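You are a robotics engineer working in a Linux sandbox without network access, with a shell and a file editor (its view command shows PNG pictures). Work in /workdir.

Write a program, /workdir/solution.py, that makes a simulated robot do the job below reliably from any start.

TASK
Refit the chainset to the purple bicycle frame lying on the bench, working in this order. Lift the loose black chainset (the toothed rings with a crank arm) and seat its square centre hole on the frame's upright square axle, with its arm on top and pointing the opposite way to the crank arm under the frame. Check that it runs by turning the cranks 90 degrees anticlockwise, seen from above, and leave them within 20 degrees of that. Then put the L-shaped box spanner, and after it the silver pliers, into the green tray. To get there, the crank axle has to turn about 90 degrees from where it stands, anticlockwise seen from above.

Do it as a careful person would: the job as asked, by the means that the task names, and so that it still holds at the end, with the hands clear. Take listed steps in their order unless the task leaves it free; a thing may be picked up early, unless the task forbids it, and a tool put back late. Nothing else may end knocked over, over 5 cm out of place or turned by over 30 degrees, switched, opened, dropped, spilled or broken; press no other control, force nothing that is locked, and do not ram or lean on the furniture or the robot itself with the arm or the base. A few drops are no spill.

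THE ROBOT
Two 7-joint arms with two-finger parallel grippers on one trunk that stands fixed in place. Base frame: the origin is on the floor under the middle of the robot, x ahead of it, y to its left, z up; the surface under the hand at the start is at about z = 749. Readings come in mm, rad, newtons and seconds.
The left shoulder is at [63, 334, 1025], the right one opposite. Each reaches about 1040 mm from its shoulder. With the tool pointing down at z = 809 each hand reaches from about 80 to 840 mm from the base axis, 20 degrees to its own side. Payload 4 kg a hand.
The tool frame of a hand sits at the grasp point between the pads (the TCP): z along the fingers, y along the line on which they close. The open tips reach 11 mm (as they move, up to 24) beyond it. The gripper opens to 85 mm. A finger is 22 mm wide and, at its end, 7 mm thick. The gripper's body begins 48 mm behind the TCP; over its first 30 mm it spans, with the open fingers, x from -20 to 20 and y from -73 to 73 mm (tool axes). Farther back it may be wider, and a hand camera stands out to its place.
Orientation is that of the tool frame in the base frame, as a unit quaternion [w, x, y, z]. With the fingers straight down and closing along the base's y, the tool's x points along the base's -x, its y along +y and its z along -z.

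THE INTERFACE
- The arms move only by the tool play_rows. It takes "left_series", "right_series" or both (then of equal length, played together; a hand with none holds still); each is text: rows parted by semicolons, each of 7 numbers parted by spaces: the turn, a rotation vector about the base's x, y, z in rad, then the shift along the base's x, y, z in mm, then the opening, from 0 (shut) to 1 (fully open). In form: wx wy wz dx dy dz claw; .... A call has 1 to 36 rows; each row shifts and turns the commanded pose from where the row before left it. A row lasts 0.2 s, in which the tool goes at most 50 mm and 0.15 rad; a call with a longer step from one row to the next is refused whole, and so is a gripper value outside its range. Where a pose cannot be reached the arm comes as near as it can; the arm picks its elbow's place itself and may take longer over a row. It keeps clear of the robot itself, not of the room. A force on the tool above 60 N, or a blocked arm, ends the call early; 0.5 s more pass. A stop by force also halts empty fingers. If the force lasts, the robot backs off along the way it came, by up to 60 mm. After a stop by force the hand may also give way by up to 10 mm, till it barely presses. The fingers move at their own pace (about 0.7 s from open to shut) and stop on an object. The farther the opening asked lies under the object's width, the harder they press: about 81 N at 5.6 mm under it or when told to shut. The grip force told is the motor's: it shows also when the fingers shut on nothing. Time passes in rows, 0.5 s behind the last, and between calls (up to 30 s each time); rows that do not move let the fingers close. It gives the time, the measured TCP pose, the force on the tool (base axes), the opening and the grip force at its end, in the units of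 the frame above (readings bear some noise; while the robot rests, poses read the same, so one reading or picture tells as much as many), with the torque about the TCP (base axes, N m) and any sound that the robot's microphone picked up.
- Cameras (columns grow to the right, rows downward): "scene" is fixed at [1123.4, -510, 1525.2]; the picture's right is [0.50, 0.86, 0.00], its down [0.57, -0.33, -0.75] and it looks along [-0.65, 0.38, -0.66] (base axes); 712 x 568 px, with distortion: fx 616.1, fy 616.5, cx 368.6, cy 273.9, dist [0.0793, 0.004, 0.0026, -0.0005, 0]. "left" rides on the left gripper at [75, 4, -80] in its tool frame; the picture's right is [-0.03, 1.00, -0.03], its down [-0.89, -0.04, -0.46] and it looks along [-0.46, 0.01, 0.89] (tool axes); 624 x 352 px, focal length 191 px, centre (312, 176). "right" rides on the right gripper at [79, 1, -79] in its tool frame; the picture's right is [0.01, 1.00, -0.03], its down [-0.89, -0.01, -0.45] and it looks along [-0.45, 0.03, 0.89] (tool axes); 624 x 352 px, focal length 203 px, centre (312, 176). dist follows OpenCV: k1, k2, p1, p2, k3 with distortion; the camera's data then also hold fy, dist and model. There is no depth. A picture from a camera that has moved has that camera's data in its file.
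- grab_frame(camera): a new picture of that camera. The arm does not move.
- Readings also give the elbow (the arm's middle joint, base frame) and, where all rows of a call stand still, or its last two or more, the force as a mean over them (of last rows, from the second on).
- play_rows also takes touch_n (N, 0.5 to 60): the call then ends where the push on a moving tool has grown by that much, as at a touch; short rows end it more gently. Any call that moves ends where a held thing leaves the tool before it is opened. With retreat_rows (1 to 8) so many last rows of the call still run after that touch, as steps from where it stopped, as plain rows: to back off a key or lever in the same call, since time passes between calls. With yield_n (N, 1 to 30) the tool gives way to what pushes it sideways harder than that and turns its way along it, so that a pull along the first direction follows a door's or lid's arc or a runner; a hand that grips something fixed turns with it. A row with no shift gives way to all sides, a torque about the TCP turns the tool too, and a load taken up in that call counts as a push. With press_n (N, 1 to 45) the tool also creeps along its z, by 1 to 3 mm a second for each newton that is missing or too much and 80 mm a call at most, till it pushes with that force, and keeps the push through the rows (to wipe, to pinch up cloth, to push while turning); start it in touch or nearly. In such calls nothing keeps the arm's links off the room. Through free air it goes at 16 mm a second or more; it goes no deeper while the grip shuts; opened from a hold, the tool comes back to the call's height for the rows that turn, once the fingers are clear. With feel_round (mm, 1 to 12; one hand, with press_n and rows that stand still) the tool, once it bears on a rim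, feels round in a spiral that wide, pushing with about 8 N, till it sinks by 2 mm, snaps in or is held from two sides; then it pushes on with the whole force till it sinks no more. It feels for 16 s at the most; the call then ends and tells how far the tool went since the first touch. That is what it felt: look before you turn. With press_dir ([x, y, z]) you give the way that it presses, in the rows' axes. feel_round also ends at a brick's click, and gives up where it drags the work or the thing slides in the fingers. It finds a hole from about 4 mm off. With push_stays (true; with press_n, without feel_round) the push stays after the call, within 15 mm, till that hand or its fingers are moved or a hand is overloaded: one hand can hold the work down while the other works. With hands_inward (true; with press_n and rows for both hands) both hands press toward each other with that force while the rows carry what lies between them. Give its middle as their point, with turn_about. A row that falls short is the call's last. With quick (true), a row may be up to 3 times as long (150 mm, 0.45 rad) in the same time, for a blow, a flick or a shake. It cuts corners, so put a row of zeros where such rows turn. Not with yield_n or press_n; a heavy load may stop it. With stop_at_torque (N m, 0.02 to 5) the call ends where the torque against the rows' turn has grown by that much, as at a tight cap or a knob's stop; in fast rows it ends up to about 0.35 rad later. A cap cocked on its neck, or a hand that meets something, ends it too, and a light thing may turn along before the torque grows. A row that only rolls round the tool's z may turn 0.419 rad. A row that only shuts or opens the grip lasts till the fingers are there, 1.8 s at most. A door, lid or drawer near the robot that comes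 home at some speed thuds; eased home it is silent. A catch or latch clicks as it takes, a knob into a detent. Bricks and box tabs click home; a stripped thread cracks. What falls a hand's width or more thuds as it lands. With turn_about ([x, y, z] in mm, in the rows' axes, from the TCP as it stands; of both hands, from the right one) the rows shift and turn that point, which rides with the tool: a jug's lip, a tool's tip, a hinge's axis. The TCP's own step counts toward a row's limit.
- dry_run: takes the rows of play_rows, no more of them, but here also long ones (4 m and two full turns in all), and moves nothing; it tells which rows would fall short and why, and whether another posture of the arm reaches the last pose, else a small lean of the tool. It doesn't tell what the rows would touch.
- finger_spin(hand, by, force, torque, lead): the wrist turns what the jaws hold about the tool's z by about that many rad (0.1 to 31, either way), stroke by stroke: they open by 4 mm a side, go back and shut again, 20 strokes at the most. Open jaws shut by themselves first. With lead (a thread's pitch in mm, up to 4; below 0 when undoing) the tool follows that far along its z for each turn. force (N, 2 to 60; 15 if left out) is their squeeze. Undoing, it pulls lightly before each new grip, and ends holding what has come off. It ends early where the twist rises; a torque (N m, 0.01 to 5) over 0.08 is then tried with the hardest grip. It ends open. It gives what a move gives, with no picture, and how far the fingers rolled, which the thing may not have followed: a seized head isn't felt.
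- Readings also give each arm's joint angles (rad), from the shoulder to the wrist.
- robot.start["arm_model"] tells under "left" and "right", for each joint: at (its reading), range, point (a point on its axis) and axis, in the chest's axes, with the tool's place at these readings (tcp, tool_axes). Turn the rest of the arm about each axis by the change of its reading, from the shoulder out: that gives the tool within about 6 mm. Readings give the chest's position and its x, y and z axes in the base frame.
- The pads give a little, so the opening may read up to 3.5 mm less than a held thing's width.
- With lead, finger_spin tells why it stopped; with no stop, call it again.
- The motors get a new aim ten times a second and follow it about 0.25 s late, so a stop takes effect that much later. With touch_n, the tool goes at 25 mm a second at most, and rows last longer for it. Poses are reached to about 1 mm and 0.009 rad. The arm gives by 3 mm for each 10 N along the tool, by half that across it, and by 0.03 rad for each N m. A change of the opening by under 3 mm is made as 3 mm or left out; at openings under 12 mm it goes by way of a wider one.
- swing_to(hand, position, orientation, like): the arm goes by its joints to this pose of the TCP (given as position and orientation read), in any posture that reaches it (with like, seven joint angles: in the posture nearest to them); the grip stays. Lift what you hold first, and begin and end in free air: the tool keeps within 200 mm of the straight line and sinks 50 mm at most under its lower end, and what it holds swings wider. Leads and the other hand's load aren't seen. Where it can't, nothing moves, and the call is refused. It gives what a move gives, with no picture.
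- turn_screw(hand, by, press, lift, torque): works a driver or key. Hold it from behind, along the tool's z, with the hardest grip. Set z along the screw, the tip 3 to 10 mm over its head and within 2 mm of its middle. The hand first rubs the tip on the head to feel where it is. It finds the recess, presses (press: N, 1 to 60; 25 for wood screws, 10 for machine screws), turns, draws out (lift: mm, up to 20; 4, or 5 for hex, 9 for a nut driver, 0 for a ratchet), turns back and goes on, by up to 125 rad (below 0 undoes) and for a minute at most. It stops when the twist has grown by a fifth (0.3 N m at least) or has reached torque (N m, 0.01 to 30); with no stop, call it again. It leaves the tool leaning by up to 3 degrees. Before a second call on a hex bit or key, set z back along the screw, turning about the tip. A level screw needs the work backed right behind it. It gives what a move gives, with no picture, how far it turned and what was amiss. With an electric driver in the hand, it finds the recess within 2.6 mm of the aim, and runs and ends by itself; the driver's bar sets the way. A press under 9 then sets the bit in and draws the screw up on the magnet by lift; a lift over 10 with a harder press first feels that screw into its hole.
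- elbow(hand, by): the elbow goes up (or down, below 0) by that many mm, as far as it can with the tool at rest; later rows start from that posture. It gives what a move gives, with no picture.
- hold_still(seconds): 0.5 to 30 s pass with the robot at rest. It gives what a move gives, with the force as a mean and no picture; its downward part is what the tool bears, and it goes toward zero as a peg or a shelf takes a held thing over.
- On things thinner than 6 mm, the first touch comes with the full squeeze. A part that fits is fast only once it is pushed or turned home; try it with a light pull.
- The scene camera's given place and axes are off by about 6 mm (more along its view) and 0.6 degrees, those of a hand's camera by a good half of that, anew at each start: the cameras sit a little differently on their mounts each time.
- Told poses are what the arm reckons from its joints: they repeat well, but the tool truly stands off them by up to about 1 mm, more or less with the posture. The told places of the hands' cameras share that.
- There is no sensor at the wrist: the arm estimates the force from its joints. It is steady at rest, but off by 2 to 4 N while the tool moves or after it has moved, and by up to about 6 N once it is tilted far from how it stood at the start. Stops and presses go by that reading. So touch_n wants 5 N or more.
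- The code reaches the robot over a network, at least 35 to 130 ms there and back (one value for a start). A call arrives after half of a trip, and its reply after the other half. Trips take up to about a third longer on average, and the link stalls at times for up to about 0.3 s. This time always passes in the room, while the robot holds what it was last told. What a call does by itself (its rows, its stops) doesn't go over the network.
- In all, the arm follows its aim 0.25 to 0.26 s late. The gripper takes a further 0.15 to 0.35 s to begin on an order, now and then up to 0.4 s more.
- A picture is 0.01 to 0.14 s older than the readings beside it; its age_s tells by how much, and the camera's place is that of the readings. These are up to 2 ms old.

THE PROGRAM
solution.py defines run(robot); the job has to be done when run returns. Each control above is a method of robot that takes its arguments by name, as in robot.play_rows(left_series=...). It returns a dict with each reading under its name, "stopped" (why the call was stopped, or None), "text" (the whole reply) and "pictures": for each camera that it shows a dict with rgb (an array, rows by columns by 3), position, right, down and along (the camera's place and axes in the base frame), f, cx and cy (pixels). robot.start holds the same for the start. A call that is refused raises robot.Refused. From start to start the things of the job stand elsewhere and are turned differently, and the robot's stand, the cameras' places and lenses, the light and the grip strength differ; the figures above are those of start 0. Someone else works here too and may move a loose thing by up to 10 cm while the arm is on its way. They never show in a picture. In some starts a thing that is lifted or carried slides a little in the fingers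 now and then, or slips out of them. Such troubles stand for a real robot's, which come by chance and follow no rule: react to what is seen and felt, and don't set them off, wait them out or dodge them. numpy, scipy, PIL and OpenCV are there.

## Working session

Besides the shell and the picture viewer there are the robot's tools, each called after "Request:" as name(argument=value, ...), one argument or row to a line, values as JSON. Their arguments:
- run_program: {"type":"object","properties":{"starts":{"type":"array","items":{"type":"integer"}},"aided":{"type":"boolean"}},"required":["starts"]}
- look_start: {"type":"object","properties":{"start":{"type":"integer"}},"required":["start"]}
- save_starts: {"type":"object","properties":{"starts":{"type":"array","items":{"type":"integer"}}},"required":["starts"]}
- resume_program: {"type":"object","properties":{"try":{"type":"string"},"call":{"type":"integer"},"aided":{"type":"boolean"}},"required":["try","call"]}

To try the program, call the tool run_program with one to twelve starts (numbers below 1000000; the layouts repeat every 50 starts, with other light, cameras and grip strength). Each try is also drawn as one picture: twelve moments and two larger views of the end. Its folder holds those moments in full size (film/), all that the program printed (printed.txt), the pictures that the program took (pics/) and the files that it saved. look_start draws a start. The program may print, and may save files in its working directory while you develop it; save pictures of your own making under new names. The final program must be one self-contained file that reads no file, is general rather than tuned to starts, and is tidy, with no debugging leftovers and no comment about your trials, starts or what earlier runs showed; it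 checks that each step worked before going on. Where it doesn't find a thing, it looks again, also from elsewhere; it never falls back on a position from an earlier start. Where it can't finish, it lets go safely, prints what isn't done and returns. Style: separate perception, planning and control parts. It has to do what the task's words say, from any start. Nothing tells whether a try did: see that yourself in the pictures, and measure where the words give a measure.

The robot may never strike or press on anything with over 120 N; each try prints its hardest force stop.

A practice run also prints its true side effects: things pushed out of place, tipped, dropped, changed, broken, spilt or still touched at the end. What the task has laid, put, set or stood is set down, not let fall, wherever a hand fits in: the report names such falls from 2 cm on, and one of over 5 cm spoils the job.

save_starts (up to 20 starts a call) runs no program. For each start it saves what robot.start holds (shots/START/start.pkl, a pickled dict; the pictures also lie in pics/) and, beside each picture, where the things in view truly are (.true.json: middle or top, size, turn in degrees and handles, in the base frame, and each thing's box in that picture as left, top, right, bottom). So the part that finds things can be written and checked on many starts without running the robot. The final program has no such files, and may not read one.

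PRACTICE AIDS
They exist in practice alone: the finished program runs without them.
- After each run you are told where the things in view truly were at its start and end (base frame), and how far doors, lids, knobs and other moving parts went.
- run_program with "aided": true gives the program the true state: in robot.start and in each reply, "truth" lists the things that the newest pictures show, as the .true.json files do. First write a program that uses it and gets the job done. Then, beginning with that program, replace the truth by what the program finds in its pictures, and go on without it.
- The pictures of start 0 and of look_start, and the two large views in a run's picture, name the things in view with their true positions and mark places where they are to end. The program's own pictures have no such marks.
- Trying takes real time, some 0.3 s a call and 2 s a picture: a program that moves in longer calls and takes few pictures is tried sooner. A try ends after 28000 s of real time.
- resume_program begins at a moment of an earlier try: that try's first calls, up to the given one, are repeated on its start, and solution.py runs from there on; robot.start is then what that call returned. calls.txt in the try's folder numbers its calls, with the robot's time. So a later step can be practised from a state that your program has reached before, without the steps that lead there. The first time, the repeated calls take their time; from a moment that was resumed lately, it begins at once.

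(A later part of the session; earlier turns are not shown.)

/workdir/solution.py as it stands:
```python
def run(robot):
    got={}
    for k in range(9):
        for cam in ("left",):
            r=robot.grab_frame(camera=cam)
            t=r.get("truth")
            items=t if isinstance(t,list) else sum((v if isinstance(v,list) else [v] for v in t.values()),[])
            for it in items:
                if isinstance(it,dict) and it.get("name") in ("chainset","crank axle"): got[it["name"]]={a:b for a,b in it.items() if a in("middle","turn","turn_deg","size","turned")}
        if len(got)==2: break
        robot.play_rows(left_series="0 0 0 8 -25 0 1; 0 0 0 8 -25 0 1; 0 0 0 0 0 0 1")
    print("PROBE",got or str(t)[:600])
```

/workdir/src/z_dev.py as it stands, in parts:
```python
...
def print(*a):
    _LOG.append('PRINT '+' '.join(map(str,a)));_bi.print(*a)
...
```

Request:
resume_program(
  try="037_start41",
  call=94,
  aided=true,
)

```text
start 41: the program ran to its end; ended at 194 s after 5 calls; force stops 0; side effects: none; picture: runs/038_start41/film.png
truly, at the start (base frame, mm): crank axle middle [729.0, 87.0, 811.0], turned to 0.0 degrees (shut 0.0, open 360.0); box spanner middle [397.0, -194.0, 756.0], turned -93.0 degrees; tool tray middle [534.0, 191.0, 763.0], turned 171.0 degrees; pliers middle [485.0, -414.0, 748.0], turned 140.0 degrees; chainset middle [635.0, -144.0, 817.0], turned -102.0 degrees
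truly, at the end (base frame, mm): crank axle middle [769.0, 131.0, 810.0], turned to 94.5 degrees (shut 0.0, open 360.0); box spanner middle [507.0, 253.0, 760.0], turned 4.0 degrees; tool tray middle [534.0, 191.0, 763.0], turned 171.0 degrees; pliers middle [484.0, 177.0, 752.0], turned 83.0 degrees; derailleur cage middle [521.0, 621.0, 869.0], turned to -0.0 degrees (shut 0.0, open 70.0); swing arm middle [735.0, 369.0, 846.0], turned to -0.0 degrees (shut 0.0, open 4.0); pedal middle [508.0, -657.0, 754.0], turned 10.0 degrees; spare pedal middle [379.0, -644.0, 754.0], turned 6.0 degrees; pedal platform middle [518.0, -712.0, 754.0], turned to 0.0 degrees (shut 0.0, open 360.0); spare pedal platform middle [385.0, -699.0, 754.0], turned to 0.0 degrees (shut 0.0, open 360.0); chainset middle [688.0, 124.0, 927.0], turned 5.0 degrees
truly, parts that move: crank axle turns from 0 (shut) to 360 (open) degrees: 0 at the start, 0 to 94.5 on the way, 94.5 at the end; pedal platform turns from 0 (shut) to 360 (open) degrees: 0 at the start, 0 to 0 on the way, 0 at the end; pliers handle turns from -6 (shut) to 32 (open) degrees: -0 at the start, -6 to -0 on the way, -6 at the end; spare pedal platform turns from 0 (shut) to 360 (open) degrees: 0 at the start, 0 to 0 on the way, 0 at the end; swing arm turns from 0 (shut) to 4 (open) degrees: -0 at the start, -0 to -0 on the way, -0 at the end; sixth length of chain turns from -100 (shut) to 100 (open) degrees: -0 at the start, -0 to -0 on the way, -0 at the end; ninth length of chain turns from -100 (shut) to 100 (open) degrees: -0 at the start, -0 to -0 on the way, -0 at the end; fourteenth length of chain turns from -100 (shut) to 100 (open) degrees: 0 at the start, 0 to 0 on the way, 0 at the end
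PROBE {'crank axle': {}, 'chainset': {'size': [287.0, 196.0, 51.0]}}
```

Request:
resume_program(
  try="037_start40",
  call=112,
  aided=true,
)

```text
start 40: the program ran to its end; ended at 233 s after 9 calls; force stops 0; side effects: none; picture: runs/039_start40/film.png
truly, at the start (base frame, mm): crank axle middle [719.0, 13.0, 814.0], turned to 0.1 degrees (shut 0.0, open 360.0); box spanner middle [363.0, -239.0, 759.0], turned -98.0 degrees; tool tray middle [525.0, 228.0, 767.0], turned -53.0 degrees; pliers middle [500.0, -267.0, 752.0], turned 178.0 degrees; pliers handle middle [503.0, -275.0, 752.0], turned to -0.0 degrees (shut -6.0, open 32.0); chainset middle [656.0, -210.0, 820.0], turned -100.0 degrees; duct tape middle [644.0, -288.0, 771.0], turned -102.0 degrees; crank bolt middle [524.0, -5.0, 758.0], turned -92.0 degrees
truly, at the end (base frame, mm): crank axle middle [762.0, 56.0, 814.0], turned to 98.3 degrees (shut 0.0, open 360.0); box spanner middle [524.0, 213.0, 763.0], turned -52.0 degrees; tool tray middle [525.0, 228.0, 767.0], turned -53.0 degrees; pliers middle [573.0, 212.0, 756.0], turned 40.0 degrees; derailleur cage middle [556.0, 562.0, 872.0], turned to -0.0 degrees (shut 0.0, open 70.0); swing arm middle [748.0, 294.0, 850.0], turned to -0.0 degrees (shut 0.0, open 4.0); chainset middle [682.0, 51.0, 931.0], turned 4.0 degrees; pliers handle middle [567.0, 217.0, 756.0], turned to -6.0 degrees (shut -6.0, open 32.0); pedal middle [399.0, -708.0, 758.0], turned 29.0 degrees; grease brush middle [537.0, -755.0, 753.0], turned -74.0 degrees; pedal platform middle [426.0, -757.0, 758.0], turned to 0.0 degrees (shut 0.0, open 360.0)
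truly, parts that move: crank axle turns from 0 (shut) to 360 (open) degrees: 0.1 at the start, 0.1 to 98.3 on the way, 98.3 at the end; pliers handle turns from -6 (shut) to 32 (open) degrees: -0 at the start, -6 to -0 on the way, -6 at the end; pedal platform turns from 0 (shut) to 360 (open) degrees: 0 at the start, 0 to 0 on the way, 0 at the end; swing arm turns from 0 (shut) to 4 (open) degrees: -0 at the start, -0 to -0 on the way, -0 at the end; derailleur cage turns from 0 (shut) to 70 (open) degrees: -0 at the start, -0 to -0 on the way, -0 at the end; ninth length of chain turns from -100 (shut) to 100 (open) degrees: -0 at the start, -0 to -0 on the way, -0 at the end; tenth length of chain turns from -100 (shut) to 100 (open) degrees: -0 at the start, -0 to -0 on the way, -0 at the end; eighth length of chain turns from -100 (shut) to 100 (open) degrees: 0 at the start, 0 to 0 on the way, 0 at the end
PROBE {'crank axle': {}, 'chainset': {'size': [287.0, 196.0, 51.0]}}
```

Request:
resume_program(
  try="037_start42",
  call=200,
  aided=true,
)

```text
start 42: the program ran to its end; ended at 435 s after 11 calls; force stops 0; side effects: none; picture: runs/040_start42/film.png
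truly, at the start (base frame, mm): crank axle middle [721.0, -45.0, 822.0], turned to 4.5 degrees (shut 0.0, open 360.0); box spanner middle [356.0, -291.0, 767.0], turned -100.0 degrees; tool tray middle [477.0, 347.0, 774.0], turned 71.0 degrees; pliers middle [338.0, -507.0, 759.0], turned -10.0 degrees; crank bolt middle [509.0, -80.0, 766.0], turned -99.0 degrees; chainset middle [632.0, -268.0, 828.0], turned -79.0 degrees; pliers handle middle [336.0, -499.0, 760.0], turned to -0.0 degrees (shut -6.0, open 32.0); swing arm middle [754.0, 234.0, 857.0], turned to -0.0 degrees (shut 0.0, open 4.0); duct tape middle [646.0, -337.0, 778.0], turned -79.0 degrees
truly, at the end (base frame, mm): crank axle middle [762.0, -2.0, 822.0], turned to 100.2 degrees (shut 0.0, open 360.0); box spanner middle [464.0, 335.0, 771.0], turned -109.0 degrees; tool tray middle [477.0, 347.0, 774.0], turned 71.0 degrees; pliers middle [490.0, 307.0, 763.0], turned 163.0 degrees; derailleur cage middle [568.0, 507.0, 880.0], turned to -0.0 degrees (shut 0.0, open 70.0); swing arm middle [754.0, 234.0, 857.0], turned to -0.0 degrees (shut 0.0, open 4.0); pliers handle middle [489.0, 299.0, 764.0], turned to -6.0 degrees (shut -6.0, open 32.0); chainset middle [681.0, -9.0, 938.0], turned 5.0 degrees; pedal middle [464.0, -708.0, 765.0], turned 12.0 degrees; pedal platform middle [476.0, -762.0, 765.0], turned to 0.0 degrees (shut 0.0, open 360.0); spare pedal middle [377.0, -724.0, 765.0], turned -49.0 degrees
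truly, parts that move: crank axle turns from 0 (shut) to 360 (open) degrees: 4.5 at the start, 4.5 to 100.3 on the way, 100.2 at the end; pliers handle turns from -6 (shut) to 32 (open) degrees: -0 at the start, -6 to -0 on the way, -6 at the end; swing arm turns from 0 (shut) to 4 (open) degrees: -0 at the start, -0 to -0 on the way, -0 at the end; pedal platform turns from 0 (shut) to 360 (open) degrees: 0 at the start, 0 to 0 on the way, 0 at the end; derailleur cage turns from 0 (shut) to 70 (open) degrees: -0 at the start, -0 to -0 on the way, -0 at the end; ninth length of chain turns from -100 (shut) to 100 (open) degrees: -0 at the start, -0 to -0 on the way, -0 at the end; tenth length of chain turns from -100 (shut) to 100 (open) degrees: -0 at the start, -0 to -0 on the way, -0 at the end; eighth length of chain turns from -100 (shut) to 100 (open) degrees: 0 at the start, 0 to 0 on the way, 0 at the end
PROBE {'crank axle': {}, 'chainset': {'size': [287.0, 196.0, 51.0]}}
```

Request:
resume_program(
  try="037_start43",
  call=117,
  aided=true,
)

```text
start 43: the program ran to its end; ended at 246 s after 7 calls; force stops 0; side effects: none; picture: runs/041_start43/film.png
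truly, at the start (base frame, mm): crank axle middle [648.0, -8.0, 823.0], turned to 0.0 degrees (shut 0.0, open 360.0); box spanner middle [298.0, -268.0, 768.0], turned -97.0 degrees; tool tray middle [493.0, 172.0, 776.0], turned 163.0 degrees; pliers middle [397.0, -176.0, 761.0], turned -172.0 degrees; swing arm middle [673.0, 273.0, 859.0], turned to -0.0 degrees (shut 0.0, open 4.0); crank bolt middle [447.0, -34.0, 767.0], turned -88.0 degrees; pliers handle middle [402.0, -183.0, 761.0], turned to -0.0 degrees (shut -6.0, open 32.0); chainset middle [563.0, -210.0, 829.0], turned -95.0 degrees
truly, at the end (base frame, mm): crank axle middle [691.0, 32.0, 823.0], turned to 93.1 degrees (shut 0.0, open 360.0); box spanner middle [484.0, 228.0, 772.0], turned -6.0 degrees; tool tray middle [493.0, 172.0, 776.0], turned 163.0 degrees; pliers middle [436.0, 156.0, 765.0], turned -106.0 degrees; derailleur cage middle [475.0, 538.0, 881.0], turned to -0.0 degrees (shut 0.0, open 70.0); swing arm middle [673.0, 273.0, 859.0], turned to -0.0 degrees (shut 0.0, open 4.0); chainset middle [611.0, 32.0, 940.0], turned 0.0 degrees
truly, parts that move: crank axle turns from 0 (shut) to 360 (open) degrees: 0 at the start, 0 to 93.1 on the way, 93.1 at the end; swing arm turns from 0 (shut) to 4 (open) degrees: -0 at the start, -0 to -0 on the way, -0 at the end; pliers handle turns from -6 (shut) to 32 (open) degrees: -0 at the start, -6 to -0 on the way, -6 at the end; derailleur cage turns from 0 (shut) to 70 (open) degrees: -0 at the start, -0 to -0 on the way, -0 at the end; fifth length of chain turns from -100 (shut) to 100 (open) degrees: -0 at the start, -0 to -0 on the way, -0 at the end; third length of chain turns from -100 (shut) to 100 (open) degrees: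 -0 at the start, -0 to -0 on the way, -0 at the end; eighth length of chain turns from -100 (shut) to 100 (open) degrees: 0 at the start, 0 to 0 on the way, 0 at the end; eleventh length of chain turns from -100 (shut) to 100 (open) degrees: 0 at the start, 0 to 0 on the way, 0 at the end
PROBE {'crank axle': {}, 'chainset': {'size': [287.0, 196.0, 51.0]}}
```

Request:
resume_program(
  try="037_start44",
  call=115,
  aided=true,
)

```text
start 44: the program ran to its end; ended at 240 s after 5 calls; force stops 0; side effects: none; picture: runs/042_start44/film.png
truly, at the start (base frame, mm): crank axle middle [671.0, 74.0, 816.0], turned to 4.5 degrees (shut 0.0, open 360.0); box spanner middle [325.0, -196.0, 761.0], turned -96.0 degrees; tool tray middle [495.0, 195.0, 769.0], turned 179.0 degrees; pliers middle [420.0, -435.0, 754.0], turned -88.0 degrees; crank bolt middle [464.0, 35.0, 760.0], turned -95.0 degrees; swing arm middle [684.0, 356.0, 852.0], turned to -0.0 degrees (shut 0.0, open 4.0); chainset middle [599.0, -109.0, 822.0], turned -90.0 degrees
truly, at the end (base frame, mm): crank axle middle [710.0, 118.0, 816.0], turned to 96.8 degrees (shut 0.0, open 360.0); box spanner middle [440.0, 184.0, 765.0], turned -14.0 degrees; tool tray middle [495.0, 195.0, 769.0], turned 179.0 degrees; pliers middle [467.0, 228.0, 758.0], turned -90.0 degrees; derailleur cage middle [481.0, 615.0, 874.0], turned to -0.0 degrees (shut 0.0, open 70.0); swing arm middle [685.0, 356.0, 852.0], turned to -0.0 degrees (shut 0.0, open 4.0); pedal middle [458.0, -652.0, 760.0], turned 7.0 degrees; grease brush middle [533.0, -685.0, 755.0], turned -64.0 degrees; pedal platform middle [465.0, -707.0, 760.0], turned to 0.0 degrees (shut 0.0, open 360.0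); spare pedal middle [365.0, -654.0, 760.0], turned 4.0 degrees; chainset middle [629.0, 111.0, 933.0], turned 5.0 degrees; spare pedal platform middle [368.0, -709.0, 760.0], turned to 0.0 degrees (shut 0.0, open 360.0)
truly, parts that move: crank axle turns from 0 (shut) to 360 (open) degrees: 4.5 at the start, 4.5 to 96.8 on the way, 96.8 at the end; swing arm turns from 0 (shut) to 4 (open) degrees: -0 at the start, -0 to -0 on the way, -0 at the end; pedal platform turns from 0 (shut) to 360 (open) degrees: 0 at the start, 0 to 0 on the way, 0 at the end; pliers handle turns from -6 (shut) to 32 (open) degrees: -0 at the start, -6 to -0 on the way, -6 at the end; spare pedal platform turns from 0 (shut) to 360 (open) degrees: 0 at the start, 0 to 0 on the way, 0 at the end; eighth length of chain turns from -100 (shut) to 100 (open) degrees: 0 at the start, 0 to 0 on the way, 0 at the end; seventh length of chain turns from -100 (shut) to 100 (open) degrees: 0 at the start, 0 to 0 on the way, 0 at the end; sixth length of chain turns from -100 (shut) to 100 (open) degrees: -0 at the start, -0 to -0 on the way, -0 at the end
PROBE {'crank axle': {}, 'chainset': {'size': [287.0, 196.0, 51.0]}}
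```

Request:
resume_program(
  try="037_start46",
  call=178,
  aided=true,
)

```text
start 46: the program ran to its end; ended at 379 s after 9 calls; force stops 0; side effects: none; picture: runs/043_start46/film.png
truly, at the start (base frame, mm): crank axle middle [679.0, -7.0, 808.0], turned to 4.5 degrees (shut 0.0, open 360.0); box spanner middle [310.0, -245.0, 753.0], turned -101.0 degrees; tool tray middle [506.0, 206.0, 761.0], turned -49.0 degrees; pliers middle [299.0, -468.0, 746.0], turned -21.0 degrees; crank bolt middle [475.0, -40.0, 752.0], turned -92.0 degrees; chainset middle [576.0, -245.0, 814.0], turned -91.0 degrees
truly, at the end (base frame, mm): crank axle middle [721.0, 33.0, 808.0], turned to 97.2 degrees (shut 0.0, open 360.0); box spanner middle [507.0, 191.0, 757.0], turned -49.0 degrees; tool tray middle [506.0, 206.0, 761.0], turned -49.0 degrees; pliers middle [555.0, 191.0, 750.0], turned 43.0 degrees; derailleur cage middle [537.0, 548.0, 867.0], turned to -0.0 degrees (shut 0.0, open 70.0); swing arm middle [717.0, 272.0, 844.0], turned to -0.0 degrees (shut 0.0, open 4.0); chainset middle [640.0, 32.0, 925.0], turned 1.0 degrees; pliers handle middle [549.0, 196.0, 750.0], turned to -6.0 degrees (shut -6.0, open 32.0); grease brush middle [494.0, -723.0, 747.0], turned -126.0 degrees; pedal middle [355.0, -659.0, 752.0], turned 3.0 degrees; bearing cone middle [664.0, -610.0, 747.0], turned -57.0 degrees; pedal platform middle [357.0, -714.0, 752.0], turned to 0.0 degrees (shut 0.0, open 360.0)
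truly, parts that move: crank axle turns from 0 (shut) to 360 (open) degrees: 4.5 at the start, 4.5 to 97.2 on the way, 97.2 at the end; pedal platform turns from 0 (shut) to 360 (open) degrees: 0 at the start, 0 to 0 on the way, 0 at the end; swing arm turns from 0 (shut) to 4 (open) degrees: -0 at the start, -0 to -0 on the way, -0 at the end; derailleur cage turns from 0 (shut) to 70 (open) degrees: -0 at the start, -0 to -0 on the way, -0 at the end; eleventh length of chain turns from -100 (shut) to 100 (open) degrees: 0 at the start, 0 to 0 on the way, 0 at the end; spanner jaw slides from 0 (shut) to 43 (open) mm: 9.7 at the start, 9.7 to 9.7 on the way, 9.7 at the end; seventh length of chain turns from -100 (shut) to 100 (open) degrees: 0 at the start, 0 to 0 on the way, 0 at the end; thirteenth length of chain turns from -100 (shut) to 100 (open) degrees: -0 at the start, -0 to -0 on the way, -0 at the end
PROBE {'crank axle': {}, 'chainset': {'size': [287.0, 196.0, 51.0]}}
```

Request:
resume_program(
  try="037_start47",
  call=93,
  aided=true,
)

```text
start 47: the program ran to its end; ended at 186 s after 5 calls; force stops 0; side effects: none; picture: runs/044_start47/film.png
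truly, at the start (base frame, mm): crank axle middle [720.0, 119.0, 818.0], turned to 4.6 degrees (shut 0.0, open 360.0); box spanner middle [387.0, -168.0, 761.0], turned -93.0 degrees; tool tray middle [578.0, 318.0, 768.0], turned 16.0 degrees; pliers middle [518.0, -142.0, 753.0], turned 1.0 degrees; pliers handle middle [514.0, -134.0, 753.0], turned to -0.0 degrees (shut -6.0, open 32.0); chainset middle [675.0, -104.0, 822.0], turned -105.0 degrees; duct tape middle [646.0, -177.0, 772.0], turned -103.0 degrees; crank bolt middle [538.0, 70.0, 760.0], turned -95.0 degrees
truly, at the end (base frame, mm): crank axle middle [756.0, 167.0, 817.0], turned to 98.8 degrees (shut 0.0, open 360.0); box spanner middle [562.0, 261.0, 765.0], turned -151.0 degrees; tool tray middle [579.0, 316.0, 768.0], turned 16.0 degrees; pliers middle [527.0, 327.0, 757.0], turned -70.0 degrees; derailleur cage middle [506.0, 652.0, 878.0], turned to -0.0 degrees (shut 0.0, open 70.0); swing arm middle [721.0, 402.0, 854.0], turned to -0.0 degrees (shut 0.0, open 4.0); pedal middle [515.0, -586.0, 759.0], turned 0.0 degrees; pedal platform middle [515.0, -642.0, 759.0], turned to 0.0 degrees (shut 0.0, open 360.0); spare pedal middle [384.0, -565.0, 759.0], turned -50.0 degrees; pliers handle middle [534.0, 333.0, 757.0], turned to -2.0 degrees (shut -6.0, open 32.0); chainset middle [677.0, 153.0, 935.0], turned 10.0 degrees; spare pedal platform middle [341.0, -601.0, 759.0], turned to 0.0 degrees (shut 0.0, open 360.0)
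truly, parts that move: crank axle turns from 0 (shut) to 360 (open) degrees: 4.6 at the start, 4.6 to 98.8 on the way, 98.8 at the end; pliers handle turns from -6 (shut) to 32 (open) degrees: -0 at the start, -2 to -0 on the way, -2 at the end; pedal platform turns from 0 (shut) to 360 (open) degrees: 0 at the start, 0 to 0 on the way, 0 at the end; spare pedal platform turns from 0 (shut) to 360 (open) degrees: 0 at the start, 0 to 0 on the way, 0 at the end; swing arm turns from 0 (shut) to 4 (open) degrees: -0 at the start, -0 to -0 on the way, -0 at the end; fourteenth length of chain turns from -100 (shut) to 100 (open) degrees: 0 at the start, 0 to 0 on the way, 0 at the end; thirteenth length of chain turns from -100 (shut) to 100 (open) degrees: -0 at the start, -0 to -0 on the way, -0 at the end; derailleur cage turns from 0 (shut) to 70 (open) degrees: -0 at the start, -0 to -0 on the way, -0 at the end
PROBE {'crank axle': {}, 'chainset': {'size': [287.0, 196.0, 51.0]}}
```

Request:
resume_program(
  try="037_start48",
  call=131,
  aided=true,
)

```text
start 48: the program ran to its end; ended at 277 s after 7 calls; force stops 0; side effects: none; picture: runs/045_start48/film.png
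truly, at the start (base frame, mm): crank axle middle [675.0, 18.0, 823.0], turned to 0.0 degrees (shut 0.0, open 360.0); box spanner middle [311.0, -222.0, 768.0], turned -100.0 degrees; tool tray middle [433.0, 388.0, 776.0], turned 67.0 degrees; pliers middle [372.0, -521.0, 761.0], turned -73.0 degrees; derailleur cage middle [533.0, 572.0, 882.0], turned to -0.0 degrees (shut 0.0, open 70.0); chainset middle [604.0, -187.0, 829.0], turned -115.0 degrees; duct tape middle [575.0, -251.0, 780.0], turned -115.0 degrees; crank bolt middle [480.0, -1.0, 767.0], turned -97.0 degrees
truly, at the end (base frame, mm): crank axle middle [720.0, 54.0, 823.0], turned to 91.9 degrees (shut 0.0, open 360.0); box spanner middle [421.0, 384.0, 772.0], turned -113.0 degrees; tool tray middle [433.0, 388.0, 776.0], turned 67.0 degrees; pliers middle [443.0, 341.0, 765.0], turned -20.0 degrees; derailleur cage middle [533.0, 572.0, 882.0], turned to -0.0 degrees (shut 0.0, open 70.0); swing arm middle [715.0, 297.0, 859.0], turned to -0.0 degrees (shut 0.0, open 4.0); pliers handle middle [444.0, 348.0, 765.0], turned to -6.0 degrees (shut -6.0, open 32.0); pedal middle [415.0, -692.0, 767.0], turned -46.0 degrees; bearing cone middle [661.0, -646.0, 762.0], turned -152.0 degrees; chainset middle [640.0, 61.0, 940.0], turned -4.0 degrees; pedal platform middle [375.0, -730.0, 767.0], turned to 0.0 degrees (shut 0.0, open 360.0); grease brush middle [548.0, -776.0, 762.0], turned -42.0 degrees
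truly, parts that move: crank axle turns from 0 (shut) to 360 (open) degrees: 0 at the start, -0.1 to 91.9 on the way, 91.9 at the end; derailleur cage turns from 0 (shut) to 70 (open) degrees: -0 at the start, -0 to -0 on the way, -0 at the end; pliers handle turns from -6 (shut) to 32 (open) degrees: -0 at the start, -6 to -0 on the way, -6 at the end; pedal platform turns from 0 (shut) to 360 (open) degrees: 0 at the start, 0 to 0 on the way, 0 at the end; swing arm turns from 0 (shut) to 4 (open) degrees: -0 at the start, -0 to -0 on the way, -0 at the end; ninth length of chain turns from -100 (shut) to 100 (open) degrees: -0 at the start, -0 to -0 on the way, -0 at the end; tenth length of chain turns from -100 (shut) to 100 (open) degrees: -0 at the start, -0 to -0 on the way, -0 at the end; eighth length of chain turns from -100 (shut) to 100 (open) degrees: 0 at the start, 0 to 0 on the way, 0 at the end
PROBE {'crank axle': {}, 'chainset': {'size': [287.0, 196.0, 51.0]}}
```

Request:
resume_program(
  try="037_start49",
  call=115,
  aided=true,
)

```text
start 49: the program ran to its end; ended at 242 s after 7 calls; force stops 0; side effects: none; picture: runs/046_start49/film.png
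truly, at the start (base frame, mm): crank axle middle [739.0, 67.0, 817.0], turned to 4.5 degrees (shut 0.0, open 360.0); box spanner middle [391.0, -201.0, 762.0], turned -96.0 degrees; tool tray middle [612.0, 273.0, 770.0], turned 118.0 degrees; pliers middle [517.0, -242.0, 755.0], turned -3.0 degrees; crank bolt middle [532.0, 19.0, 761.0], turned -91.0 degrees; pliers handle middle [514.0, -234.0, 755.0], turned to -0.0 degrees (shut -6.0, open 32.0); chainset middle [651.0, -137.0, 823.0], turned -94.0 degrees; swing arm middle [754.0, 348.0, 853.0], turned to -0.0 degrees (shut 0.0, open 4.0); duct tape middle [641.0, -213.0, 774.0], turned -97.0 degrees
truly, at the end (base frame, mm): crank axle middle [777.0, 111.0, 817.0], turned to 98.0 degrees (shut 0.0, open 360.0); box spanner middle [623.0, 324.0, 766.0], turned -49.0 degrees; tool tray middle [612.0, 273.0, 770.0], turned 118.0 degrees; pliers middle [610.0, 225.0, 759.0], turned 31.0 degrees; derailleur cage middle [551.0, 608.0, 876.0], turned to -0.0 degrees (shut 0.0, open 70.0); swing arm middle [754.0, 348.0, 853.0], turned to -0.0 degrees (shut 0.0, open 4.0); pedal middle [551.0, -633.0, 761.0], turned -34.0 degrees; spare pedal middle [415.0, -614.0, 761.0], turned 1.0 degrees; pedal platform middle [520.0, -679.0, 761.0], turned to 0.0 degrees (shut 0.0, open 360.0); spare pedal platform middle [416.0, -670.0, 761.0], turned to 0.0 degrees (shut 0.0, open 360.0); chainset middle [697.0, 103.0, 934.0], turned 6.0 degrees; pliers handle middle [605.0, 231.0, 759.0], turned to -6.0 degrees (shut -6.0, open 32.0)
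truly, parts that move: crank axle turns from 0 (shut) to 360 (open) degrees: 4.5 at the start, 4.5 to 98 on the way, 98 at the end; pliers handle turns from -6 (shut) to 32 (open) degrees: -0 at the start, -6 to -0 on the way, -6 at the end; swing arm turns from 0 (shut) to 4 (open) degrees: -0 at the start, -0 to -0 on the way, -0 at the end; pedal platform turns from 0 (shut) to 360 (open) degrees: 0 at the start, 0 to 0 on the way, 0 at the end; spare pedal platform turns from 0 (shut) to 360 (open) degrees: 0 at the start, 0 to 0 on the way, 0 at the end; derailleur cage turns from 0 (shut) to 70 (open) degrees: -0 at the start, -0 to -0 on the way, -0 at the end; fourteenth length of chain turns from -100 (shut) to 100 (open) degrees: 0 at the start, 0 to 0 on the way, 0 at the end; thirteenth length of chain turns from -100 (shut) to 100 (open) degrees: -0 at the start, -0 to -0 on the way, -0 at the end
PROBE {'crank axle': {}, 'chainset': {'size': [287.0, 196.0, 51.0]}}
```

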